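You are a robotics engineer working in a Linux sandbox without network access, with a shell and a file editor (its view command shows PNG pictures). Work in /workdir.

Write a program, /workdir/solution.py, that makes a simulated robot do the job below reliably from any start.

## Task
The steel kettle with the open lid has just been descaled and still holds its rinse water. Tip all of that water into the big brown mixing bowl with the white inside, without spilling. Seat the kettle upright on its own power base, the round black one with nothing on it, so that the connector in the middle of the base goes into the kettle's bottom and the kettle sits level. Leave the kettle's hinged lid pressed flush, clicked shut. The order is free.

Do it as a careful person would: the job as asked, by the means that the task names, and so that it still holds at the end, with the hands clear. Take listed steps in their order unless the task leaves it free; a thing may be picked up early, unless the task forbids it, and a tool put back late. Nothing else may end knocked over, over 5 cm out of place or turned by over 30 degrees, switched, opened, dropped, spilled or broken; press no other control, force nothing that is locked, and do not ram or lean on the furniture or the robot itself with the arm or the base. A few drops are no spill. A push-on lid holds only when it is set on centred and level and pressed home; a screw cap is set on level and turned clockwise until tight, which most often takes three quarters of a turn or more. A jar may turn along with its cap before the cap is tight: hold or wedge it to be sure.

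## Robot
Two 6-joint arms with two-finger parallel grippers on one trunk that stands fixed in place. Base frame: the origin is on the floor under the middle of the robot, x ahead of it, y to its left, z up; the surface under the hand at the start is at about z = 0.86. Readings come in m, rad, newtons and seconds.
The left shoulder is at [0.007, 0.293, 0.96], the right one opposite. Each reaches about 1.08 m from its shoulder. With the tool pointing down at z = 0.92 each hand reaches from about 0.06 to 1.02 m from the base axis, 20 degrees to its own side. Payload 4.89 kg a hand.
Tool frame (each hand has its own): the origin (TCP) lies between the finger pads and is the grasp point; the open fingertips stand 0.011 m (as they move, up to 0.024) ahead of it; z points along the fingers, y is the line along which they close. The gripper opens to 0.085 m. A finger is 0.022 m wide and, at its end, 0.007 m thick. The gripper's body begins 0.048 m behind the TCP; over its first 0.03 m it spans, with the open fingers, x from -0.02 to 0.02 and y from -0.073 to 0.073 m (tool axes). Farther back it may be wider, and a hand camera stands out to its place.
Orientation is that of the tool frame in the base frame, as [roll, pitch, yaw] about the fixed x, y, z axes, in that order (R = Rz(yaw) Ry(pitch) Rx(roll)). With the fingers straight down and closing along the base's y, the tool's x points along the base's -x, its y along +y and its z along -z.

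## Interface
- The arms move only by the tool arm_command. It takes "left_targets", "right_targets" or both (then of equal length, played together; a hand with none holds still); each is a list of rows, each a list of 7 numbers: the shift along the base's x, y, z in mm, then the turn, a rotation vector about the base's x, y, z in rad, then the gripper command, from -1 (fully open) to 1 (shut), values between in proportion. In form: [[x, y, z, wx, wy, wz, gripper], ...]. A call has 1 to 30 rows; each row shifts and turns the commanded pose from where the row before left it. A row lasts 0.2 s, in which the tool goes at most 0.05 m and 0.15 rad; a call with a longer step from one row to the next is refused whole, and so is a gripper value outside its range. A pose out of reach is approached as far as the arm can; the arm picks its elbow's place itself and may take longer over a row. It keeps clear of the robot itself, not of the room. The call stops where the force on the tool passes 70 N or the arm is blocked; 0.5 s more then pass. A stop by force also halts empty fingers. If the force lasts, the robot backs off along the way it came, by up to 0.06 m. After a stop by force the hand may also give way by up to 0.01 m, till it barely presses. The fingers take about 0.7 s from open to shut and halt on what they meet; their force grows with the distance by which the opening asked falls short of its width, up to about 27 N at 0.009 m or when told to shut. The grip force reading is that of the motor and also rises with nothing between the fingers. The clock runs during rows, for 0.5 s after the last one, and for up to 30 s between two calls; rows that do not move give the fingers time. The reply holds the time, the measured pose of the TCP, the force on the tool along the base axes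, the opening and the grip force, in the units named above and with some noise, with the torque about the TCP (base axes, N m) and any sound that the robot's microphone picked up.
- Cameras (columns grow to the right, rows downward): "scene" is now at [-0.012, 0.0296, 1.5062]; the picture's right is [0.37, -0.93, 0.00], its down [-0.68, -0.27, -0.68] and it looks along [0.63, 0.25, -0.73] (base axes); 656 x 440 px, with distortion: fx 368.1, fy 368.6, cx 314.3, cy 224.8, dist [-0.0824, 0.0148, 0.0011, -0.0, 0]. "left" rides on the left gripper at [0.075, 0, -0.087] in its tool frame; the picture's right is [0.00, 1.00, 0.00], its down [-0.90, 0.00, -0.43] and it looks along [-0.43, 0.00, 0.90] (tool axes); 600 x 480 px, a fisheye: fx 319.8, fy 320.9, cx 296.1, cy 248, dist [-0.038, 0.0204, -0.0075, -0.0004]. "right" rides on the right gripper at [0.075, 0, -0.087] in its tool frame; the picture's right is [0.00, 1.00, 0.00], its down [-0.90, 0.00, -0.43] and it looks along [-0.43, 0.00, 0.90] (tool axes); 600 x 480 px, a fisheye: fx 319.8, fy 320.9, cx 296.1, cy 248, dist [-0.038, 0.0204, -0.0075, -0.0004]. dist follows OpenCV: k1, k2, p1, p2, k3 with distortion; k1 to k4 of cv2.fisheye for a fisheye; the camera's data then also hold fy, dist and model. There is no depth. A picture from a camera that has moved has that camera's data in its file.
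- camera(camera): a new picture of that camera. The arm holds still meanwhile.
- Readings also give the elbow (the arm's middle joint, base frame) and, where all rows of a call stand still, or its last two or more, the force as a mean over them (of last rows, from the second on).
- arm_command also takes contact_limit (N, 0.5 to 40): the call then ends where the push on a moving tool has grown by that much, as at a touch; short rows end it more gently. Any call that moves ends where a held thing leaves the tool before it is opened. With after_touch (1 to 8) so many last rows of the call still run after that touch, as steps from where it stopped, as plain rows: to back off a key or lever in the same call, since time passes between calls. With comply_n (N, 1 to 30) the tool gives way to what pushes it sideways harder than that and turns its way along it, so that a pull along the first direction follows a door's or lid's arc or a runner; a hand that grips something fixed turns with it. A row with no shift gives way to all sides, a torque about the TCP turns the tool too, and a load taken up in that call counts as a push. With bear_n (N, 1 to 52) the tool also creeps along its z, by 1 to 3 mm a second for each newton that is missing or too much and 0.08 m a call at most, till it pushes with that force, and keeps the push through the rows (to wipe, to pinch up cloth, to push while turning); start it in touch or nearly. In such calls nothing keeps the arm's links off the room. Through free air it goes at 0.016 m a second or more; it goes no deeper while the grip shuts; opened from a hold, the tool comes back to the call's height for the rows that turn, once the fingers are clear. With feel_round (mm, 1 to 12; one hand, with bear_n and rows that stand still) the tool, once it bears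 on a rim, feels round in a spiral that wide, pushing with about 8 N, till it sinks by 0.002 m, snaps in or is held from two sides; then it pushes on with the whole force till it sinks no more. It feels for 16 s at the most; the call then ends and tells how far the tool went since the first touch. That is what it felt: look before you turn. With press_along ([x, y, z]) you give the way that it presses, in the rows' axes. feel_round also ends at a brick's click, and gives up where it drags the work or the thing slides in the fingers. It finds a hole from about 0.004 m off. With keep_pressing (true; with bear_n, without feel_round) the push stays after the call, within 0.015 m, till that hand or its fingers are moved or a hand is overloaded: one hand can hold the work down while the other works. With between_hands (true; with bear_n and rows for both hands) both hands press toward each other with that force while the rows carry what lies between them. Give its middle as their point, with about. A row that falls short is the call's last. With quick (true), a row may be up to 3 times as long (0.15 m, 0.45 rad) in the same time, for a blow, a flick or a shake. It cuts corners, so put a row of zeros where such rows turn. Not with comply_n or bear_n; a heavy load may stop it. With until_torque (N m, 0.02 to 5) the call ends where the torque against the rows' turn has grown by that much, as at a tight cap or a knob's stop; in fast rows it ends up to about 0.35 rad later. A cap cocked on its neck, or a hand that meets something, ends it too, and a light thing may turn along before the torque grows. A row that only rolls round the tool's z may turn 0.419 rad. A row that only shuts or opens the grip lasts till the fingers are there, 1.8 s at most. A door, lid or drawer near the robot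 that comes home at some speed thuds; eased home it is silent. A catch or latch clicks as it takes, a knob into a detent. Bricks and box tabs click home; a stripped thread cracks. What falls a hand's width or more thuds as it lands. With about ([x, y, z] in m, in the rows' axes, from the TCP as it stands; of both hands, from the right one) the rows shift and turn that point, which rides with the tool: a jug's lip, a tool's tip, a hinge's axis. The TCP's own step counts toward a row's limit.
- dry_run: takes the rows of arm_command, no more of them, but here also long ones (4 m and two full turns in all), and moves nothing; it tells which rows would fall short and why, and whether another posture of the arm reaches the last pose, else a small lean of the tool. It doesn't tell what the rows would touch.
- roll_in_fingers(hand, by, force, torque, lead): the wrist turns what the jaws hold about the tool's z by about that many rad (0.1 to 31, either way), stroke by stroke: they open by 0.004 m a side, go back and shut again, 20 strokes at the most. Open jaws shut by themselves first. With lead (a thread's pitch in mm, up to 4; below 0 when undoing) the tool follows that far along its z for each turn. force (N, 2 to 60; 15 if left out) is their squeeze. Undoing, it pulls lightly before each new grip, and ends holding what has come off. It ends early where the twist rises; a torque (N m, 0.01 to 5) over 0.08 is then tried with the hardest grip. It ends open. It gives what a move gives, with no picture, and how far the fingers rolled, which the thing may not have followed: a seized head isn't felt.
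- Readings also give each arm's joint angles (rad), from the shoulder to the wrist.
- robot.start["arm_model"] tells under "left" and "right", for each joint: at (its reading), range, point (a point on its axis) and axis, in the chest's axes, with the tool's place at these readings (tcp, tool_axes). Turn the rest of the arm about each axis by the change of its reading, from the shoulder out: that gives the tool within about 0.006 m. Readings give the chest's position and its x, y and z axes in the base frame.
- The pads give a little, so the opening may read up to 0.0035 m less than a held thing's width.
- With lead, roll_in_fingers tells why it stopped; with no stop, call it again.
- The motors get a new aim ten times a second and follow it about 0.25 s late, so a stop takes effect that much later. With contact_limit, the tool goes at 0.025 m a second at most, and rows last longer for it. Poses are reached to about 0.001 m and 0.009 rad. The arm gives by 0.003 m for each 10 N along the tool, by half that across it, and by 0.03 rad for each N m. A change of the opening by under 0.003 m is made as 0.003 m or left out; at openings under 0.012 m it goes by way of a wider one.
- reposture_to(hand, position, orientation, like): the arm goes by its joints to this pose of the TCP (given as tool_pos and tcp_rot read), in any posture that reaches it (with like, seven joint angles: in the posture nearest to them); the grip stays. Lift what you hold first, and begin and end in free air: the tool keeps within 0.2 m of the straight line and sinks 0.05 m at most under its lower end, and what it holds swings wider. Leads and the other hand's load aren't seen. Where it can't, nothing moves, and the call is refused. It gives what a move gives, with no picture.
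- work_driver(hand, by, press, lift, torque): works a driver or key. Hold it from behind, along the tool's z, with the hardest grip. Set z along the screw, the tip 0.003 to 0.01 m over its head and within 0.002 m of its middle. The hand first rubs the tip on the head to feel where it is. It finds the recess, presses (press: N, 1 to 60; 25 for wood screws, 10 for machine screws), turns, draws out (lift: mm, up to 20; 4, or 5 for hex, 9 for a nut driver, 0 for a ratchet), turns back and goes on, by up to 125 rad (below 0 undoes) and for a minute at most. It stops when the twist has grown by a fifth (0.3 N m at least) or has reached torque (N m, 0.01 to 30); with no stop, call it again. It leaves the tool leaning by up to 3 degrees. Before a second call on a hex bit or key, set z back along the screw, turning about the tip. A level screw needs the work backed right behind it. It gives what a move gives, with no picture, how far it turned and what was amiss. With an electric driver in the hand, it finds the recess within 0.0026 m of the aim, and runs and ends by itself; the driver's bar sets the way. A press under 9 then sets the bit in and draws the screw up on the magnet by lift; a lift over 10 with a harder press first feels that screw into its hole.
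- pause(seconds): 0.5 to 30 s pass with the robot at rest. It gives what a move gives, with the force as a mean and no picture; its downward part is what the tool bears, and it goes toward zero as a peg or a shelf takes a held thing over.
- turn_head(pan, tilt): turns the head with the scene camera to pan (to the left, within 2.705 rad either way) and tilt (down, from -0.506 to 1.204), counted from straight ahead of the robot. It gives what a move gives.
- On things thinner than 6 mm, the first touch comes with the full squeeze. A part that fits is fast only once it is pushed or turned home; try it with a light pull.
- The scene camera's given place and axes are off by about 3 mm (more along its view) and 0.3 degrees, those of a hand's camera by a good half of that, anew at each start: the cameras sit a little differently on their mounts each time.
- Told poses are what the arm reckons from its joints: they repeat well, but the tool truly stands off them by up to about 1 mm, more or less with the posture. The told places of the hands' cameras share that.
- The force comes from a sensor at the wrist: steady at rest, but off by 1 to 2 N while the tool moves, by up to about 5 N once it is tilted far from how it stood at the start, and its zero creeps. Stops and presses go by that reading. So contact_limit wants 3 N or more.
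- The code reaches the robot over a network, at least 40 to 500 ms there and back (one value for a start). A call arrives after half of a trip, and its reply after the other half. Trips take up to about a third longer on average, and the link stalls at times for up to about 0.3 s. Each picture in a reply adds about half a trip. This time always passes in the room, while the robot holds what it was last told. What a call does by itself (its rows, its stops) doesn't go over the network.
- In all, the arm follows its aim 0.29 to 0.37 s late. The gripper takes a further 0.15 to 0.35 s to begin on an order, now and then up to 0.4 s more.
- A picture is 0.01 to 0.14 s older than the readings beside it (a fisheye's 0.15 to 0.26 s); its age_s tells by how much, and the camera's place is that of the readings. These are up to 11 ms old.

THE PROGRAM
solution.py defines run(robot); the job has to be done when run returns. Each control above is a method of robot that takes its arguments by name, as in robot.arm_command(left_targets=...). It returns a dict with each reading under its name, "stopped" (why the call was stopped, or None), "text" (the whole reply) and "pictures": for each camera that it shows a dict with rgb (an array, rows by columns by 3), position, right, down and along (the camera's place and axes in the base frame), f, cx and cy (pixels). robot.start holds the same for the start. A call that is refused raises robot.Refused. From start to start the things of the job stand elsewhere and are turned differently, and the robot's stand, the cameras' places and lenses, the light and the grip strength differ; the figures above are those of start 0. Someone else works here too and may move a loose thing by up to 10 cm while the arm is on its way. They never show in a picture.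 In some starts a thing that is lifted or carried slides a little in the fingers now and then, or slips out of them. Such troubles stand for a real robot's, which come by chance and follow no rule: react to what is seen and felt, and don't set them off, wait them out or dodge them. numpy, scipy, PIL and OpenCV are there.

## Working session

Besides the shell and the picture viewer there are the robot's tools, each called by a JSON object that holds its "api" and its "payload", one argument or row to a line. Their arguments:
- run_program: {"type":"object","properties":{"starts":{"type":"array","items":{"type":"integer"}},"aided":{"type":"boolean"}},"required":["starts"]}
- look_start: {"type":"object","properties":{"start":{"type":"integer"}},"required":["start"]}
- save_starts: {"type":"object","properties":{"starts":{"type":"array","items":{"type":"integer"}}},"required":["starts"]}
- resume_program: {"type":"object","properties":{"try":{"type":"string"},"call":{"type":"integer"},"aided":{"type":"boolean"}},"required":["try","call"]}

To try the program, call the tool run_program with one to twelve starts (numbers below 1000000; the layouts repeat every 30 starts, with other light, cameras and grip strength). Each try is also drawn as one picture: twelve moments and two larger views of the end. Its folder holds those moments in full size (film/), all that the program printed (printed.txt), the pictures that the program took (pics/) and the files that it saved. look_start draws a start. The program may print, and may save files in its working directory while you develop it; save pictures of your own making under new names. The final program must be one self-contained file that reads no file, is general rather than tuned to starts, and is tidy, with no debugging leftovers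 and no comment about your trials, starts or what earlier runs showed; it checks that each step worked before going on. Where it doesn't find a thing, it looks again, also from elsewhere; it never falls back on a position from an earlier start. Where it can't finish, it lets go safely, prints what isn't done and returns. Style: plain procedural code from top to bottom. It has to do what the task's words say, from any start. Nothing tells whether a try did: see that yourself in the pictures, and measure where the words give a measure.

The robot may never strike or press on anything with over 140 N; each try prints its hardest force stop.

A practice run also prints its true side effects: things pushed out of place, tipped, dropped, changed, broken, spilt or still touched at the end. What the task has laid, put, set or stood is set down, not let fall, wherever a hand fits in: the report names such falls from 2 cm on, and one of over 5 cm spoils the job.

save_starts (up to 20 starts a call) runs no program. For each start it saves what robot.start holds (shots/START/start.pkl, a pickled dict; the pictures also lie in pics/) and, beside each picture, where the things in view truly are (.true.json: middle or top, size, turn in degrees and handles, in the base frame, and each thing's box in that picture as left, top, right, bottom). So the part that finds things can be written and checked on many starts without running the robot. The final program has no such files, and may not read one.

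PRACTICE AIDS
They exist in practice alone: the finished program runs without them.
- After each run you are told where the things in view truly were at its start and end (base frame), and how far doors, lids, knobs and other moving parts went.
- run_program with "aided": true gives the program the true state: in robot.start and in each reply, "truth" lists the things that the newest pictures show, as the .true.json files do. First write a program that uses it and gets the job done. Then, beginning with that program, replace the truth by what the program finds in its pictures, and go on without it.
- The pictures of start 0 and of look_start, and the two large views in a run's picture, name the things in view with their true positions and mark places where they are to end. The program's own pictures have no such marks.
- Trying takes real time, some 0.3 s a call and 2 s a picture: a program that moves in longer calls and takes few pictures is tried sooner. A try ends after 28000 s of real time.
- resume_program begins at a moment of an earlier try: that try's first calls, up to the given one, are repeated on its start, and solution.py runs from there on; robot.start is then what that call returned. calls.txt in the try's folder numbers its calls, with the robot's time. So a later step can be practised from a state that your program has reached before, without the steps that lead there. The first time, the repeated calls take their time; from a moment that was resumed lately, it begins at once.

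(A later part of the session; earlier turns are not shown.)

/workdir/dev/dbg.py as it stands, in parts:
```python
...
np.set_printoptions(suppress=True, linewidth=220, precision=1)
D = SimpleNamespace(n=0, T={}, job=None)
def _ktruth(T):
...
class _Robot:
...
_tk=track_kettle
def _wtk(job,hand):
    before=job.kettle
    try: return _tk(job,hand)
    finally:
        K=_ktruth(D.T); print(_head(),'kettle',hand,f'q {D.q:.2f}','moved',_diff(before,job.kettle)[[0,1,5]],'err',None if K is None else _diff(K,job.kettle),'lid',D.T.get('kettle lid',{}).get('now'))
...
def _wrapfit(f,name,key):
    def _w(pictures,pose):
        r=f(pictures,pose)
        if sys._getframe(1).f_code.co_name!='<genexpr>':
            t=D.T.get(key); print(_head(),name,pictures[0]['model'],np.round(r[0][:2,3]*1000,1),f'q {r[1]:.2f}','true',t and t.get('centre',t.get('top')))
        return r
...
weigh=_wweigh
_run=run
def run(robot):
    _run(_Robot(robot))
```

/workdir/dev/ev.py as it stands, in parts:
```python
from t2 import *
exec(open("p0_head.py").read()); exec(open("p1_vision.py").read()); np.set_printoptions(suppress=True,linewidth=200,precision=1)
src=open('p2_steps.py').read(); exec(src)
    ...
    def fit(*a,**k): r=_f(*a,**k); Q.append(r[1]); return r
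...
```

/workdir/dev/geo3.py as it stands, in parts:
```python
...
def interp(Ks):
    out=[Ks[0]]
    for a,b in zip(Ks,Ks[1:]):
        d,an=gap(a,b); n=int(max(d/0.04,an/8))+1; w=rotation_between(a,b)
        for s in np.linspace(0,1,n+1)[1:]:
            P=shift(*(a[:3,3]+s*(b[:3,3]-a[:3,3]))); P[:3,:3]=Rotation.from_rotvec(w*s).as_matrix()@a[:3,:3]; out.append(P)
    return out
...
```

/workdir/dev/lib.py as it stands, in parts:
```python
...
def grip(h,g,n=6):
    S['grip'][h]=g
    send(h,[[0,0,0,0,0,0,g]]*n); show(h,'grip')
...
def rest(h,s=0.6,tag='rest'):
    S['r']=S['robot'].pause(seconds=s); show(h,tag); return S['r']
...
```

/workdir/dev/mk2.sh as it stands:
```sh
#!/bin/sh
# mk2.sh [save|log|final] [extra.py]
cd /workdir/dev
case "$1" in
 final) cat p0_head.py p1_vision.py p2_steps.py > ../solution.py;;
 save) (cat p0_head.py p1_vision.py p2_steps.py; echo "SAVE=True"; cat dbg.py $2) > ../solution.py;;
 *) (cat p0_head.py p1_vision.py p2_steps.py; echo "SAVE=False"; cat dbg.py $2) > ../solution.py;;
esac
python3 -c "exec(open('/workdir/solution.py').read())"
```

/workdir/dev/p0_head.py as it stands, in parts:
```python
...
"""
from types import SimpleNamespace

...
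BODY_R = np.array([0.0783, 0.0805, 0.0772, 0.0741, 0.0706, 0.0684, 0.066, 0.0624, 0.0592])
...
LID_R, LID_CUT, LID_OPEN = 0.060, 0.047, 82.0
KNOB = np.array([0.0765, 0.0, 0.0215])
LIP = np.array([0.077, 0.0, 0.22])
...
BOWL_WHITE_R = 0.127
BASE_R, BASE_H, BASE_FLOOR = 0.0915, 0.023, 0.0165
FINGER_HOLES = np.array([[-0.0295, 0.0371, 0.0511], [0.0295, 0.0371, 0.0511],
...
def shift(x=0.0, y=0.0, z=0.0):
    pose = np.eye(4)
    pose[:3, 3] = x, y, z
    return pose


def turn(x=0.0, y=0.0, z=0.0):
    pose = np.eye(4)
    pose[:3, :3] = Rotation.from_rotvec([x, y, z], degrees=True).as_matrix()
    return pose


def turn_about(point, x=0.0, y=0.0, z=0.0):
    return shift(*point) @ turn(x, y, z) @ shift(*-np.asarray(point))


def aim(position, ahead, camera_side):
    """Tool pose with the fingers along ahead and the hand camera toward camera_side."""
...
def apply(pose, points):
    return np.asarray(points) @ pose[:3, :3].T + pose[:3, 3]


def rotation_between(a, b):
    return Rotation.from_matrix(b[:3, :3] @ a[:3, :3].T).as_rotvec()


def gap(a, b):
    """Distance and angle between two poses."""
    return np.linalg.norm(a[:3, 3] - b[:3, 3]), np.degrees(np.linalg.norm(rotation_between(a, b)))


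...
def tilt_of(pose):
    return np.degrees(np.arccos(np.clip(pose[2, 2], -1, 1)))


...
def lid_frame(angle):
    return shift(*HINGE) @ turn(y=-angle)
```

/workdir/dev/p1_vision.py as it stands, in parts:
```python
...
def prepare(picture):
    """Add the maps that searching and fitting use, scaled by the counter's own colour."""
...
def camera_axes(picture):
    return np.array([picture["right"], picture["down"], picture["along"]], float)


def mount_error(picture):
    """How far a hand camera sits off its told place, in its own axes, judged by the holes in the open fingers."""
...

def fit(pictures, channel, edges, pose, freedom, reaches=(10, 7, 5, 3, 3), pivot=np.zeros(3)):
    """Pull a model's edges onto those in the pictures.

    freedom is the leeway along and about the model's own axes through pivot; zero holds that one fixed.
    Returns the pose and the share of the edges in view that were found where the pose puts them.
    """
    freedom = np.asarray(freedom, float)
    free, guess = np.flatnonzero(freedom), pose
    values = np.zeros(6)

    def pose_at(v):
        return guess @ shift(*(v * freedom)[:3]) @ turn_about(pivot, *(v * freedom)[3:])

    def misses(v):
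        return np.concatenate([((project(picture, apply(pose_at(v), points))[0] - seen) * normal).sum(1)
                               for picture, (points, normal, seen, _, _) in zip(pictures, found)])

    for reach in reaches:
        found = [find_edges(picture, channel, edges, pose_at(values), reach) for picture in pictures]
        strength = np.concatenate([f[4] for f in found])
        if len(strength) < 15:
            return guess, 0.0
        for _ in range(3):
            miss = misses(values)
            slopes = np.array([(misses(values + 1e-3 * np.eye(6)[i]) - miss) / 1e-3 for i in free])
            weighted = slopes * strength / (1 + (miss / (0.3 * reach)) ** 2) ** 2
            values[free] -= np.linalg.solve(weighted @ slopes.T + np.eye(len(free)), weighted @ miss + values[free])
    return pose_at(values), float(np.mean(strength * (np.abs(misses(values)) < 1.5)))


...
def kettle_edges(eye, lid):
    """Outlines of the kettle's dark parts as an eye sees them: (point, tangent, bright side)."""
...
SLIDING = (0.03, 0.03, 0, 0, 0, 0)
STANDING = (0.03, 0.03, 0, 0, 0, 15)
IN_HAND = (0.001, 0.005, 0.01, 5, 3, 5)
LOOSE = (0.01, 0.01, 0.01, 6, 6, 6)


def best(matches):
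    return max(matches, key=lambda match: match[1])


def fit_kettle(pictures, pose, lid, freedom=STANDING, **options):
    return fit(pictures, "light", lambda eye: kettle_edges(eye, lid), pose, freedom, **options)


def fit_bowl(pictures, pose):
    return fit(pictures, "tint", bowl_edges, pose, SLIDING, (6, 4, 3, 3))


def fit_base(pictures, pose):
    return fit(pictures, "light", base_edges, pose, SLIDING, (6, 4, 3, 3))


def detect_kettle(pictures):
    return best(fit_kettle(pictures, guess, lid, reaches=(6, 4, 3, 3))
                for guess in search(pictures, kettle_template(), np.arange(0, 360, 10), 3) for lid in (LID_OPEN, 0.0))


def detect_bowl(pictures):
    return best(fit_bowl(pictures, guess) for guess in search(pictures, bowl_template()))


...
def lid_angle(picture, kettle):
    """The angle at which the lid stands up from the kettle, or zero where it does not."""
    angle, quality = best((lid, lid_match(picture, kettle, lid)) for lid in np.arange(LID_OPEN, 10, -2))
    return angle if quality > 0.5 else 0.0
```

View /tmp/a.png

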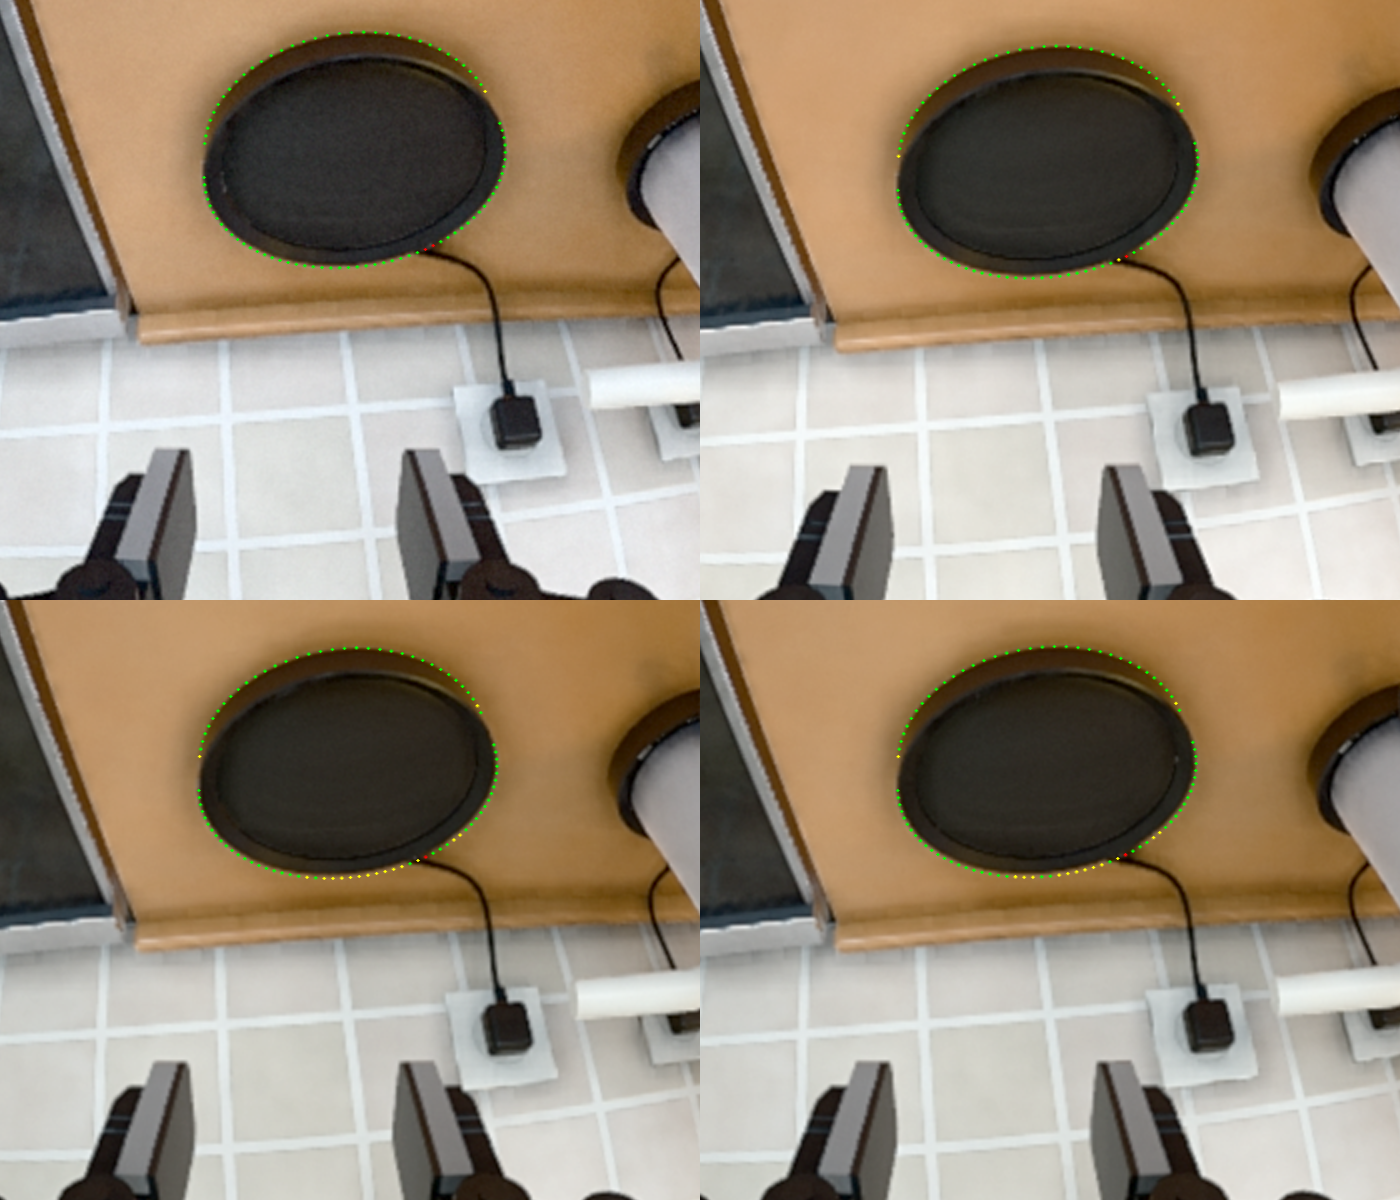

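```bash
cd /workdir/dev; cp p2_steps.py p2_old.py; python3 - <<'E'
s=open('p0_head.py').read()
s=s.replace("BASE_R, BASE_H, BASE_FLOOR = 0.0915, 0.023, 0.0165","BASE_R, BASE_H, BASE_FLOOR = 0.0913, 0.022, 0.016")
open('p0_head.py','w').write(s)
s=open('p1_vision.py').read()
s=s.replace("""IN_HAND = (0.001, 0.005, 0.01, 5, 3, 5)
LOOSE = (0.01, 0.01, 0.01, 6, 6, 6)
""","""LOOSE = (0.01, 0.01, 0.005, 3, 3, 6)
IN_HAND = (0.002, 0.005, 0.01, 5, 4, 5)
FROM_AFAR, FROM_NEAR = (6, 4, 3, 3), (20, 14, 10, 7, 5, 3, 3)
""")
s=s.replace("def fit(pictures, channel, edges, pose, freedom, reaches=(10, 7, 5, 3, 3), pivot=np.zeros(3)):","def fit(pictures, channel, edges, pose, freedom, reaches, pivot=np.zeros(3)):")
s=s.replace("""def fit_kettle(pictures, pose, lid, freedom=STANDING, **options):
    return fit(pictures, "light", lambda eye: kettle_edges(eye, lid), pose, freedom, **options)
""","""def fit_kettle(pictures, pose, lid, freedom=STANDING, reaches=FROM_NEAR, **options):
    return fit(pictures, "light", lambda eye: kettle_edges(eye, lid), pose, freedom, reaches, **options)
""")
s=s.replace('pose, SLIDING, (6, 4, 3, 3))\n\n\ndef fit_base(pictures, pose):\n    return fit(pictures, "light", base_edges, pose, SLIDING, (6, 4, 3, 3))',
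 'pose, SLIDING, FROM_AFAR)\n\n\ndef fit_base(pictures, pose, reaches=FROM_AFAR):\n    return fit(pictures, "light", base_edges, pose, SLIDING, reaches)')
s=s.replace("lid, reaches=(6, 4, 3, 3))","lid, reaches=FROM_AFAR)")
s=s.replace("return angle if quality > 0.5 else 0.0","return angle if quality > 0.72 else 0.0")
open('p1_vision.py','w').write(s)
E
cat > p2_steps.py <<'E'


# ---------------------------------------------------------------- arms

GRIP_POINT = np.array([-0.1255, 0.0, 0.145])
GRASP = shift(*GRIP_POINT) @ turn(y=7.5) @ aim((0, 0, 0), (0, -1, -1.2), (0, 1, 0))
BESIDE = shift(y=0.08, z=0.02) @ GRASP
OPEN, SHUT, HELD_WIDTH = 0.04, 0.0, (0.017, 0.038)
EMPTY_WEIGHT = 8.9
TRAVEL_X, TRAVEL_Z = 0.40, 1.28
LEFT_SHOULDER = np.array([0.06, 0.42])
# Each hand's way from over the counter to its rest. The right arm folds back to make room for the left wrist.
PARK = {"left": [aim((0.32, 0.42, 1.30), (0, 0, -1), (-1, 0, 0))],
        "right": [aim(place, (0, 0, -1), (0, 1, 0)) for place in ((0.20, -0.74, 1.25), (-0.34, -0.76, 1.22))]}
HEAD_VIEWS = [(0.1, 0.8), (0.55, 0.8), (-0.3, 0.75), (0.1, 1.05)]
LOOKOUTS = [("right", aim((0.40, -0.22, TRAVEL_Z), (1, 0, -2), (-1, 0, 0))),
            ("left", aim((0.40, 0.10, TRAVEL_Z), (1, 0, -2), (-1, 0, 0))),
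            ("left", aim((0.40, 0.50, TRAVEL_Z), (1, 0, -2), (-1, 0, 0)))]
# Shares of a model's outline that count as a glimpse, a sighting and a match not worth bettering.
FAINT, SURE, CLEAR = 0.3, 0.5, 0.74
CARRY_TILT, READY_TILT, POUR_TILT = 35, 55, 118


class Trouble(Exception):
    """A step cannot go on as planned."""


def tool_pose(job, hand):
    pose = shift(*job.reading[hand + "_tool_pos"])
    pose[:3, :3] = Rotation.from_euler("xyz", job.reading[hand + "_tcp_rot"]).as_matrix()
    return pose


def play(job, hand, steps, **options):
    """Play rows of shifts and turns with the present grip; tell whether they ran without a stop."""
    rows = [[*map(float, step), 1 - 2 * job.opening[hand] / 0.085] for step in steps]
    for first in range(0, len(rows), 30):
        job.reading = job.robot.arm_command(**{hand + "_targets": rows[first:first + 30]}, **options)
        job.clicks += "heard: click" in job.reading["text"]
        if job.reading["stopped"]:
            return False
    return True


def move(job, hand, poses, step=0.035, swing=6.0, **options):
    """Take a hand through poses, by at most step and swing a row; tell whether it got there."""
    steps, last = [], tool_pose(job, hand)
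    for pose in poses:
        distance, angle = gap(last, pose)
        count = int(max(distance / step, angle / swing)) + 1
        steps += [np.r_[1000 * (pose[:3, 3] - last[:3, 3]), rotation_between(last, pose)] / count] * count
        last = pose
    if not play(job, hand, steps, **options):
        return False
    distance, angle = gap(tool_pose(job, hand), last)
    return distance < 0.01 and angle < 4


def go(job, hand, poses, **options):
    if not move(job, hand, poses, **options):
        raise Trouble(f"the {hand} hand did not get where it was sent")


def set_fingers(job, hand, opening):
    job.opening[hand] = opening
    play(job, hand, np.zeros((6, 6)))


def holds(job, hand):
    return job.opening[hand] == SHUT and HELD_WIDTH[0] < job.reading[hand + "_opening"] < HELD_WIDTH[1]


def weigh(job, hand, seconds=0.8):
    job.reading = job.robot.pause(seconds=seconds)
    return -job.reading[hand + "_contact_force"][2]


def gate(hand, pose):
    """The pose above all that stands on the counter, and before the wall cabinets, that leads to a pose."""
    above = PARK[hand][0].copy()
    y = max(pose[1, 3], -0.12) if hand == "left" else min(pose[1, 3], -0.12)
    above[:3, 3] = np.clip(pose[0, 3] - 0.06, TRAVEL_X - 0.04, TRAVEL_X), y, TRAVEL_Z
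    return above


def parked(job, hand):
    return gap(tool_pose(job, hand), PARK[hand][-1])[0] < 0.02


def travel(job, hand, pose):
    go(job, hand, (PARK[hand][::-1] if parked(job, hand) else []) + [gate(hand, pose), pose])


def park(job, hand):
    """Draw an empty hand back along its fingers, then up and aside."""
    if parked(job, hand):
        return
    tool = tool_pose(job, hand)
    if tool[2, 3] < TRAVEL_Z - 0.1:
        tool = tool @ shift(z=-0.06)
        move(job, hand, [tool, shift(z=max(TRAVEL_Z - 0.11 - tool[2, 3], 0)) @ tool], step=0.02)
    go(job, hand, [gate(hand, tool)] + PARK[hand])


# ---------------------------------------------------------------- looking

def look(job, camera):
    job.reading = job.robot.pause(seconds=0.5)
    picture = prepare(job.robot.camera(camera=camera)["pictures"][camera])
    picture["position"] = picture["position"] + job.mount[camera] @ camera_axes(picture)
    return picture


def find(job, name, detect):
    """Search the counter with the head's camera and, failing that, with those of the parked hands."""
    for pan, tilt in HEAD_VIEWS:
        job.robot.turn_head(pan=pan, tilt=tilt)
        pose, quality = detect([look(job, "scene")])
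        if quality > SURE:
            return pose
    for hand, lookout in LOOKOUTS:
        travel(job, hand, lookout)
        pose, quality = detect([look(job, hand)])
        park(job, hand)
        if quality > SURE:
            return pose
    raise Trouble(f"the {name} is not to be seen")


def track_kettle(job, hand, freedom=STANDING):
    """Correct the standing kettle's pose from close by."""
    picture = look(job, hand)
    pose, quality = fit_kettle([picture], job.kettle, job.lid, freedom)
    if quality < SURE or gap(pose, job.kettle)[0] > 0.025:
        raise Trouble("the kettle is not where it was")
    job.kettle = pose
    return picture


def held_pose(job, hand):
    return tool_pose(job, hand) @ np.linalg.inv(job.hold)


def track_hold(job, hand):
    """Measure where the fingers hold the kettle, and return the kettle's pose."""
    picture = look(job, hand)

    def match(guess):
        return fit_kettle([picture], guess, job.lid, IN_HAND, pivot=GRIP_POINT)

    matches = [match(held_pose(job, hand))]
    if matches[0][1] < CLEAR:
        as_taken = tool_pose(job, hand) @ np.linalg.inv(GRASP)
        for sunk, *angles in product((0.003, 0.02), (14, 3, -8), (0, 11), (0, -11, 11)):
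            matches.append(match(as_taken @ shift(z=-sunk) @ turn_about(GRIP_POINT, *angles)))
            if matches[-1][1] > CLEAR:
                break
    pose, quality = best([*matches, match(best(matches)[0])])
    if quality < SURE:
        raise Trouble("the kettle is not seen in the hand")
    job.hold = np.linalg.inv(pose) @ tool_pose(job, hand)
    return pose


# ---------------------------------------------------------------- holding the kettle

def grip_handle(job, hand):
    """From beside the handle, put one finger through its loop and grip."""
    go(job, hand, [job.kettle @ shift(y=0.045) @ GRASP, job.kettle @ GRASP], step=0.005, contact_limit=7)
    track_kettle(job, hand)
    if gap(tool_pose(job, hand), job.kettle @ GRASP)[0] > 0.007:
        raise Trouble("the handle is not between the fingers")
    set_fingers(job, hand, SHUT)
    if not holds(job, hand):
        raise Trouble("the fingers missed the handle")
    job.hold, job.carrier = GRASP, hand


def take_kettle(job, hand):
    travel(job, hand, job.kettle @ aim((GRIP_POINT[0], 0.10, 0.35), (-0.6, -1, -3), (0, 1, 0)))
    track_kettle(job, hand)
    go(job, hand, [job.kettle @ BESIDE], step=0.025)
    track_kettle(job, hand)
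    grip_handle(job, hand)
    job.stand, job.way_back = job.kettle, []


def carry(job, hand, poses, step=0.02, swing=3.0):
    """Take the held kettle through poses of its own."""
    arrived = move(job, hand, [pose @ job.hold for pose in poses], step, swing)
    if not holds(job, hand):
        raise Trouble("the kettle has left the fingers")
    if not arrived:
        raise Trouble("the kettle did not get where it was to go")


def advance(job, hand, pose, **options):
    """Carry the kettle to a pose that its way back will pass again, and see that it has not slid far."""
    carry(job, hand, [pose], **options)
    job.way_back.insert(0, pose)
    check_hold(job, hand)


def check_hold(job, hand):
    track_hold(job, hand)
    if gap(job.hold, GRASP)[0] > 0.017:
        raise Trouble("the kettle has slid in the fingers")


def lower(job, hand, depth):
    """Lower the held kettle until something bears its weight."""
    move(job, hand, [shift(z=-depth) @ tool_pose(job, hand)], step=0.002, contact_limit=EMPTY_WEIGHT)
    if not job.reading["stopped"]:
        raise Trouble("nothing takes the kettle's weight")


def let_go(job, hand):
    """Open the fingers, duck under the top of the handle's loop and draw them out of it."""
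    out = held_pose(job, hand)[:3, 1] * [1, 1, 0]
    set_fingers(job, hand, OPEN)
    job.carrier = None
    ducked = shift(z=-0.005) @ tool_pose(job, hand)
    go(job, hand, [ducked, shift(*0.06 * out) @ ducked], step=0.008)


def put_back(job, hand):
    """Set the kettle down where it was taken from, and return its weight."""
    while job.way_back:
        carry(job, hand, job.way_back[:1])
        job.way_back.pop(0)
    for height in (0.05, 0.035):
        carry(job, hand, [shift(z=height) @ job.stand], step=0.015)
        track_hold(job, hand)
    weight = weigh(job, hand)
    lower(job, hand, 0.05)
    let_go(job, hand)
    return weight - weigh(job, hand)


# ---------------------------------------------------------------- the lid

def at_knob(lid, back=0.0):
    """Tool pose, in the kettle's frame, with the fingertips around the knob of a lid at that angle."""
    pitch = np.interp(lid, (0, LID_OPEN), (75, 25))
    return (shift(*apply(lid_frame(lid), KNOB)) @ turn(y=pitch) @ aim((0, 0, 0), (1, 0, 0), (0, 0, 1))
            @ shift(z=-0.009 - back))


def shut_lid(job):
    job.kettle = find(job, "kettle", detect_kettle)
    view = shift(z=0.05) @ at_knob(LID_OPEN, 0.13)
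    travel(job, "right", job.kettle @ view)
    job.lid = lid_angle(track_kettle(job, "right"), job.kettle)
    go(job, "right", [job.kettle @ at_knob(job.lid, 0.06)], step=0.02)
    track_kettle(job, "right")
    go(job, "right", [job.kettle @ at_knob(job.lid)], step=0.005, contact_limit=6)
    set_fingers(job, "right", SHUT)
    if not holds(job, "right"):
        raise Trouble("the fingers missed the lid's knob")

    clicks = job.clicks
    if job.lid:
        go(job, "right", [job.kettle @ at_knob(lid) for lid in np.arange(job.lid, 8, -5)], step=0.008)
    move(job, "right", [job.kettle @ at_knob(lid) for lid in (min(job.lid, 4), 0, -5)], step=0.002, contact_limit=14)
    flush = job.reading["stopped"] and gap(tool_pose(job, "right"), job.kettle @ at_knob(0))[0] < 0.005
    set_fingers(job, "right", OPEN)
    go(job, "right", [tool_pose(job, "right") @ shift(z=-0.06), job.kettle @ view], step=0.02)
    job.lid = 0.0
    job.lid = lid_angle(track_kettle(job, "right"), job.kettle)
    if job.lid or not (job.clicks > clicks or flush):
        raise Trouble("the lid has not caught")
    park(job, "right")


# ---------------------------------------------------------------- the water

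def over_bowl(bowl, tilt):
    """Kettle pose with the lip a little short of the bowl's middle and the wall clear of its rim.

    The nearer the bowl is to the left shoulder, the more the kettle pours across, to keep it off the arm.
    """
    x, y = bowl[:2, 3] - LEFT_SHOULDER
    near = np.clip((0.62 - np.hypot(x, y)) / 0.27, 0, 1)
    yaw = np.degrees(np.arctan2(y, x)) + 45 + 21 * near
    height = np.interp(tilt, (READY_TILT, 70, 85, 95), (0.30, 0.21, 0.155, 0.14))
    return bowl @ shift(z=height) @ turn(z=yaw) @ shift(-0.025, -0.035 * near ** 2) @ turn(y=tilt) @ shift(*-LIP)


def watch_bowl(job, bowl):
    """Look with the right hand's camera until the bowl is seen to stand under the spout."""
    place = np.array([0.56, max(bowl[1, 3] - 0.62, -0.30), 1.24])
    travel(job, "right", aim(place, bowl[:3, 3] + [0, 0, 0.25] - place, (0, 0, 1)))
    for _ in range(4):
        picture = look(job, "right")
        seen, quality = best([fit_bowl([picture], bowl), detect_bowl([picture])])
        if quality < FAINT:
            raise Trouble("the bowl is not where it was")
        if gap(seen, bowl)[0] < 0.02:
            return bowl
        bowl = seen
        advance(job, "left", over_bowl(bowl, READY_TILT))
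    raise Trouble("the bowl does not stay in place")


def pour(job, bowl):
    """Tip the kettle slowly till it points well down, and keep it so till it grows no lighter."""
    carry(job, "left", [over_bowl(bowl, tilt) for tilt in (62, 70)], swing=2.0)
    job.way_back.insert(0, over_bowl(bowl, 70))
    check_hold(job, "left")
    job.way_back.insert(0, over_bowl(bowl, 90))
    carry(job, "left", [over_bowl(bowl, tilt) for tilt in range(73, POUR_TILT + 1, 3)], swing=0.8)
    if tilt_of(track_hold(job, "left")) < POUR_TILT - 5:
        carry(job, "left", [over_bowl(bowl, POUR_TILT)], step=0.008, swing=1.0)
    load = weigh(job, "left", 1.5)
    for _ in range(10):
        before, load = load, weigh(job, "left", 1.5)
        if before - load < 0.15:
            return
    raise Trouble("the water does not stop running")


def empty_kettle(job):
    job.kettle = find(job, "kettle", detect_kettle)
    bowl = find(job, "bowl", detect_bowl)
    take_kettle(job, "left")

    # Tipped over its foot first, the full kettle hangs nearer under the fingers and stays put in them.
    tipped = [shift(z=0.0002 * tilt) @ job.stand @ turn_about((BODY_R[0], 0, 0), y=tilt) for tilt in range(5, 26, 5)]
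    carry(job, "left", [*tipped, shift(z=0.025) @ tipped[-1]], step=0.008)
    check_hold(job, "left")
    advance(job, "left", shift(z=0.2) @ job.stand @ turn(y=CARRY_TILT))
    advance(job, "left", over_bowl(bowl, READY_TILT))
    pour(job, watch_bowl(job, bowl))

    park(job, "right")
    weight = put_back(job, "left")
    park(job, "left")
    if weight > EMPTY_WEIGHT + 1.3:
        raise Trouble("the kettle still holds water")


# ---------------------------------------------------------------- the base

def line_up(job, target, turns):
    """Bring the kettle in the right hand to a pose. A weak grip yields to each turn, so after a few it is only shifted."""
    for turning in [True] * turns + [False] * 3:
        kettle = held_pose(job, "right")
        carry(job, "right", [target if turning else shift(*target[:3, 3] - kettle[:3, 3]) @ kettle], step=0.008)
        check_hold(job, "right")
        kettle = held_pose(job, "right")
        if gap(kettle, target)[0] < 0.0015 and tilt_of(kettle) < (1.5 if turning else 5):
            return
    raise Trouble("the kettle does not hang still in the fingers")


def seat_kettle(job):
    job.kettle = find(job, "kettle", detect_kettle)
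    base = find(job, "base", detect_base)
    travel(job, "right", base @ aim((-0.17, -0.06, 0.27), (1, 0.1, -1.2), (-1, 0, 0)))
    base, quality = fit_base([look(job, "right")], base, FROM_NEAR)
    job.robot.turn_head(pan=-0.3, tilt=0.75)
    from_head, head_quality = fit_base([look(job, "scene")], base)
    if min(quality, head_quality) < SURE:
        raise Trouble("the base is not where it was")
    take_kettle(job, "right")

    seated = shift(z=BASE_FLOOR) @ base @ turn(z=100)
    advance(job, "right", shift(z=0.045) @ job.stand, step=0.01)
    advance(job, "right", shift(x=-0.21, z=0.03) @ seated)
    job.way_back.insert(0, shift(z=0.04) @ seated)
    carry(job, "right", job.way_back[:1])
    line_up(job, shift(z=0.035) @ seated, 3)
    seen, quality = fit_base([look(job, "scene")], from_head)
    if quality < FAINT or gap(seen, from_head)[0] > 0.006:
        raise Trouble("the base is not where it was")
    line_up(job, shift(z=0.016) @ seated, 0)
    lower(job, "right", 0.028)
    job.kettle = track_hold(job, "right")
    if gap(job.kettle, seated)[0] > 0.012:
        raise Trouble("the kettle has come down beside its seat")

    job.on_base = True
    let_go(job, "right")
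    go(job, "right", [job.kettle @ BESIDE], step=0.01)
    track_kettle(job, "right", LOOSE)
    if gap(job.kettle, seated)[0] > 0.009 or job.kettle[2, 3] > seated[2, 3] + 0.0035 or tilt_of(job.kettle) > 1.2:
        grip_handle(job, "right")
        job.on_base = False
        carry(job, "right", [shift(z=0.04) @ job.kettle], step=0.008)
        raise Trouble("the kettle does not sit level in its base")
    park(job, "right")


# ---------------------------------------------------------------- the job

def withdraw(job):
    """Set down what is held, let go and park both hands."""
    if job.carrier != "right":
        set_fingers(job, "right", OPEN)
        park(job, "right")
    if job.carrier and holds(job, job.carrier):
        put_back(job, job.carrier)
    job.carrier = None
    for hand in PARK:
        set_fingers(job, hand, OPEN)
        park(job, hand)


def attempt(job, action):
    """Run an action, and tell whether it went through."""
    try:
        action(job)
    except (Trouble, job.robot.Refused) as trouble:
        print(f"In {action.__name__}: {trouble}.")
        return False
    return True


def accomplish(job, step):
    """Try a step till it works, starting afresh each time; tell whether it did."""
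    for _ in range(6):
        if attempt(job, step):
            return True
        if not any(attempt(job, withdraw) for _ in range(3)) or job.on_base:
            break
    return False


def run(robot):
    job = SimpleNamespace(robot=robot, reading=robot.start, opening={"left": OPEN, "right": OPEN}, clicks=0,
                          kettle=None, lid=LID_OPEN, stand=None, on_base=False, carrier=None, hold=GRASP, way_back=[])
    job.mount = {hand: mount_error(prepare(robot.start["pictures"][hand])) for hand in PARK} | {"scene": np.zeros(3)}
    attempt(job, withdraw)
    steps = [shut_lid, empty_kettle, seat_kettle]
    while steps and accomplish(job, steps[0]):
        steps.pop(0)
    print("Not done: " + ", ".join(step.__name__ for step in steps) if steps else "Done.")
E
sed -i 's/^from types import SimpleNamespace/from itertools import product\nfrom types import SimpleNamespace/' p0_head.py
python3 - <<'E'
s=open('/workdir/dev/dbg.py').read()
s=s.replace("def _wtk(job,hand):\n    before=job.kettle\n    try: return _tk(job,hand)","def _wtk(job,hand,*a):\n    before=job.kettle\n    try: return _tk(job,hand,*a)")
s=s.replace("def _w(pictures,pose):\n        r=f(pictures,pose)","def _w(pictures,pose,*a):\n        r=f(pictures,pose,*a)")
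s=s.replace("""_run=run
""","""_attempt=attempt
def attempt(job,action):
    r=_attempt(job,action)
    if not r: print(f"    ^^^ [{job.robot.calls}] t={job.reading['time']:.0f}")
    return r
_run=run
""")
open('/workdir/dev/dbg.py','w').write(s)
E
./mk2.sh save; python3 ev.py track_hold '01[23]_start*' | tail -22
```

```text
013_start19/snap10_left.pkl left empty_kettle:681 [-3.2 -0.7 -1.4  0.2  0.8 -0.6] 0.85 2
013_start19/snap11_left.pkl left put_back:604 [-3.1 -0.5 -0.8  0.3  0.7 -0.8] 0.89 6
left empty_kettle:681      11 mean [-1.6 -1.2 -0.2  0.1  0.4 -0.6  8.7  3.7] sd [1.  0.8 0.6 0.1 0.2 0.1 0.2]
left empty_kettle:687      9 mean [-1.1 -1.3 -0.   0.1  0.2 -0.6  8.9  2.1] sd [0.9 0.7 0.4 0.2 0.2 0.3 0.3]
left empty_kettle:691      9 mean [-0.8 -1.1  0.   0.   0.1 -0.5  8.3  2. ] sd [0.7 0.8 0.8 0.2 0.2 0.3 0.4]
left put_back:604          10 mean [-1.5 -1.3 -0.1  0.   0.3 -0.6  8.9  3.4] sd [0.9 0.7 0.8 0.2 0.2 0.2 0.1]
right seat_kettle:729      9 mean [-1.4 -1.  -0.6  0.   0.3 -0.5  8.5  2.8] sd [0.5 0.4 0.9 0.2 0.2 0.2 0.1]
right seat_kettle:734      15 mean [-0.6 -0.2 -0.5 -0.1 -0.   0.2  8.5  3.4] sd [0.4 0.7 0.7 0.3 0.2 0.2 0.3]
right seat_kettle:739      14 mean [-0.7 -0.2 -0.3 -0.1  0.   0.1  8.1  2. ] sd [0.5 0.5 0.6 0.3 0.2 0.3 0.3]
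right seat_kettle:745      6 mean [-0.8 -0.6 -0.5 -0.2  0.1  0.1  7.8  3.2] sd [0.2 0.7 0.8 0.1 0.2 0.3 0.3]
right put_back:604         3 mean [-1.7 -1.  -1.   0.2  0.4 -0.5  8.1  9.3] sd [0.3 0.4 0.7 0.1 0.1 0.3 0.2]
```

```bash
cd /workdir/dev; python3 - <<'E'
s=open('dbg.py').read()
s=s.replace("D = SimpleNamespace(","_print=print\ndef print(*a):\n    with open('dbg.txt','a') as f: _print(*a,file=f)\n    if sys._getframe(1).f_code.co_name in ('attempt','run') and not str(a[0]).startswith(' '): _print(*a)\nD = SimpleNamespace(")
open('dbg.py','w').write(s)
E
./mk2.sh save
```

```text
(no output)
```

{"api": "run_program", "payload": {
  "starts": [15,19,6,4,5],
  "aided": true
}}

```text
start 15: the program ran to its end; ended at 451 s after 223 calls; force stops 0; side effects: none; picture: runs/015_start15/film.png
truly, at the start (base frame, m): electric kettle middle [0.44, -0.133, 0.97], turned -90.0 degrees; mixing bowl middle [0.476, 0.345, 0.91], turned 83.0 degrees; kettle base top [0.71, -0.325, 0.877], turned -90.0 degrees; kettle lid middle [0.441, -0.154, 1.138], turned to 81.8 degrees (shut 0.0, open 82.0); kettle switch middle [0.342, -0.157, 0.882], turned to 0.0 degrees (shut 0.0, open 14.0); coffee pot switch middle [0.608, -0.112, 0.898], turned to -0.0 degrees (shut 0.0, open 14.0)
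truly, at the end (base frame, m): electric kettle middle [0.715, -0.355, 0.986], turned -81.0 degrees; mixing bowl middle [0.476, 0.345, 0.91], turned 83.0 degrees; kettle base top [0.71, -0.325, 0.877], turned -90.0 degrees; kettle lid middle [0.711, -0.326, 1.095], turned to -0.0 degrees (shut 0.0, open 82.0)
truly, parts that move: kettle lid turns from 0 (shut) to 82 (open) degrees: 81.8 at the start, -0 to 81.8 on the way, -0 at the end; kettle switch turns from 0 (shut) to 14 (open) degrees: 0 at the start, 0 to 0 on the way, 0 at the end; coffee pot switch turns from 0 (shut) to 14 (open) degrees: -0 at the start, -0 to -0 on the way, -0 at the end; jam cupboard door turns from 0 (shut) to 100 (open) degrees: 0 at the start, 0 to 0 on the way, 0 at the end; top stack drawer slides from 0 (shut) to 351 (open) mm: 0 at the start, 0 to 0 on the way, 0 at the end; front left hob knob turns from 0 (shut) to 160 (open) degrees: 0 at the start, 0 to 0 on the way, 0 at the end; back left hob knob turns from 0 (shut) to 160 (open) degrees: 0 at the start, 0 to 0 on the way, 0 at the end
In empty_kettle: the kettle has slid in the fingers.
In empty_kettle: the left hand did not get where it was sent.
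In empty_kettle: the kettle has slid in the fingers.
Done.

start 19: the program ran to its end; ended at 281 s after 140 calls; force stops 0; side effects: none; picture: runs/015_start19/film.png
truly, at the start (base frame, m): electric kettle middle [0.44, -0.082, 0.97], turned -90.0 degrees; mixing bowl middle [0.452, 0.394, 0.91], turned -43.0 degrees; kettle base top [0.71, -0.275, 0.877], turned -90.0 degrees; kettle lid middle [0.441, -0.104, 1.138], turned to 81.8 degrees (shut 0.0, open 82.0); kettle switch middle [0.342, -0.106, 0.882], turned to 0.0 degrees (shut 0.0, open 14.0)
truly, at the end (base frame, m): electric kettle middle [0.714, -0.307, 0.986], turned -80.0 degrees; mixing bowl middle [0.452, 0.394, 0.91], turned -43.0 degrees; kettle base top [0.71, -0.275, 0.877], turned -90.0 degrees; kettle lid middle [0.71, -0.278, 1.095], turned to -0.0 degrees (shut 0.0, open 82.0)
truly, parts that move: kettle lid turns from 0 (shut) to 82 (open) degrees: 81.8 at the start, -0 to 81.8 on the way, -0 at the end; kettle switch turns from 0 (shut) to 14 (open) degrees: 0 at the start, 0 to 0 on the way, 0 at the end; coffee pot switch turns from 0 (shut) to 14 (open) degrees: -0 at the start, -0 to -0 on the way, -0 at the end; jam cupboard door turns from 0 (shut) to 100 (open) degrees: 0 at the start, 0 to 0 on the way, 0 at the end; top stack drawer slides from 0 (shut) to 351 (open) mm: 0 at the start, 0 to 0 on the way, 0 at the end; cup cupboard door turns from 0 (shut) to 100 (open) degrees: 0 at the start, 0 to 0 on the way, 0 at the end; front left hob knob turns from 0 (shut) to 160 (open) degrees: 0 at the start, 0 to 0 on the way, 0 at the end; back left hob knob turns from 0 (shut) to 160 (open) degrees: 0 at the start, 0 to 0 on the way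, 0 at the end
Done.

start 6: the program ran to its end; ended at 315 s after 134 calls; force stops 0; side effects: none; picture: runs/015_start6/film.png
truly, at the start (base frame, m): electric kettle middle [0.54, -0.082, 0.97], turned -90.0 degrees; mixing bowl middle [0.611, 0.384, 0.91], turned -177.0 degrees; kettle base top [0.81, -0.275, 0.877], turned -90.0 degrees; kettle lid middle [0.541, -0.104, 1.138], turned to 81.8 degrees (shut 0.0, open 82.0); kettle switch middle [0.442, -0.106, 0.882], turned to 0.0 degrees (shut 0.0, open 14.0)
truly, at the end (base frame, m): electric kettle middle [0.815, -0.306, 0.986], turned -79.0 degrees; mixing bowl middle [0.611, 0.384, 0.91], turned -177.0 degrees; kettle base top [0.81, -0.275, 0.877], turned -90.0 degrees; kettle lid middle [0.81, -0.278, 1.095], turned to -0.0 degrees (shut 0.0, open 82.0)
truly, parts that move: kettle lid turns from 0 (shut) to 82 (open) degrees: 81.8 at the start, -0 to 81.8 on the way, -0 at the end; kettle switch turns from 0 (shut) to 14 (open) degrees: 0 at the start, 0 to 0 on the way, 0 at the end; coffee pot switch turns from 0 (shut) to 14 (open) degrees: -0 at the start, -0 to -0 on the way, -0 at the end; jam cupboard door turns from 0 (shut) to 100 (open) degrees: 0 at the start, 0 to 0 on the way, 0 at the end; top stack drawer slides from 0 (shut) to 351 (open) mm: 0 at the start, 0 to 0 on the way, 0 at the end; cup cupboard door turns from 0 (shut) to 100 (open) degrees: 0 at the start, 0 to 0 on the way, 0 at the end; front left hob knob turns from 0 (shut) to 160 (open) degrees: 0 at the start, 0 to 0 on the way, 0 at the end; back left hob knob turns from 0 (shut) to 160 (open) degrees: 0 at the start, 0 to 0 on the way, 0 at the end
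Done.

start 4: the program ran to its end; ended at 296 s after 137 calls; force stops 0; side effects: none; picture: runs/015_start4/film.png
truly, at the start (base frame, m): electric kettle middle [0.49, -0.033, 0.97], turned -90.0 degrees; mixing bowl middle [0.608, 0.536, 0.91], turned -74.0 degrees; kettle base top [0.76, -0.225, 0.877], turned -90.0 degrees; kettle lid middle [0.491, -0.054, 1.138], turned to 81.8 degrees (shut 0.0, open 82.0); kettle switch middle [0.392, -0.057, 0.882], turned to 0.0 degrees (shut 0.0, open 14.0)
truly, at the end (base frame, m): electric kettle middle [0.762, -0.259, 0.986], turned -81.0 degrees; mixing bowl middle [0.608, 0.536, 0.91], turned -74.0 degrees; kettle base top [0.76, -0.225, 0.877], turned -90.0 degrees; kettle lid middle [0.758, -0.23, 1.095], turned to -0.0 degrees (shut 0.0, open 82.0)
truly, parts that move: kettle lid turns from 0 (shut) to 82 (open) degrees: 81.8 at the start, -0 to 81.9 on the way, -0 at the end; kettle switch turns from 0 (shut) to 14 (open) degrees: 0 at the start, 0 to 0 on the way, 0 at the end; jam cupboard door turns from 0 (shut) to 100 (open) degrees: 0 at the start, 0 to 0 on the way, 0 at the end; coffee pot switch turns from 0 (shut) to 14 (open) degrees: -0 at the start, -0 to -0 on the way, -0 at the end; top stack drawer slides from 0 (shut) to 351 (open) mm: 0 at the start, 0 to 0 on the way, 0 at the end; cup cupboard door turns from 0 (shut) to 100 (open) degrees: 0 at the start, 0 to 0 on the way, 0 at the end; front left hob knob turns from 0 (shut) to 160 (open) degrees: 0 at the start, 0 to 0 on the way, 0 at the end; back left hob knob turns from 0 (shut) to 160 (open) degrees: 0 at the start, 0 to 0 on the way, 0 at the end
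Done.

start 5: the program ran to its end; ended at 295 s after 138 calls; force stops 0; side effects: none; picture: runs/015_start5/film.png
truly, at the start (base frame, m): electric kettle middle [0.54, -0.033, 0.97], turned -90.0 degrees; mixing bowl middle [0.543, 0.417, 0.91], turned 172.0 degrees; kettle base top [0.81, -0.225, 0.877], turned -90.0 degrees; kettle lid middle [0.541, -0.054, 1.138], turned to 81.8 degrees (shut 0.0, open 82.0); kettle switch middle [0.442, -0.057, 0.882], turned to 0.0 degrees (shut 0.0, open 14.0)
truly, at the end (base frame, m): electric kettle middle [0.815, -0.257, 0.986], turned -80.0 degrees; mixing bowl middle [0.543, 0.417, 0.91], turned 172.0 degrees; kettle base top [0.81, -0.225, 0.877], turned -90.0 degrees; kettle lid middle [0.81, -0.229, 1.095], turned to -0.0 degrees (shut 0.0, open 82.0)
truly, parts that move: kettle lid turns from 0 (shut) to 82 (open) degrees: 81.8 at the start, -0 to 81.8 on the way, -0 at the end; kettle switch turns from 0 (shut) to 14 (open) degrees: 0 at the start, 0 to 0 on the way, 0 at the end; jam cupboard door turns from 0 (shut) to 100 (open) degrees: 0 at the start, 0 to 0 on the way, 0 at the end; coffee pot switch turns from 0 (shut) to 14 (open) degrees: -0 at the start, -0 to -0 on the way, -0 at the end; top stack drawer slides from 0 (shut) to 351 (open) mm: 0 at the start, 0 to 0 on the way, 0 at the end; front left hob knob turns from 0 (shut) to 160 (open) degrees: 0 at the start, 0 to 0 on the way, 0 at the end; back left hob knob turns from 0 (shut) to 160 (open) degrees: 0 at the start, 0 to 0 on the way, 0 at the end
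Done.
```

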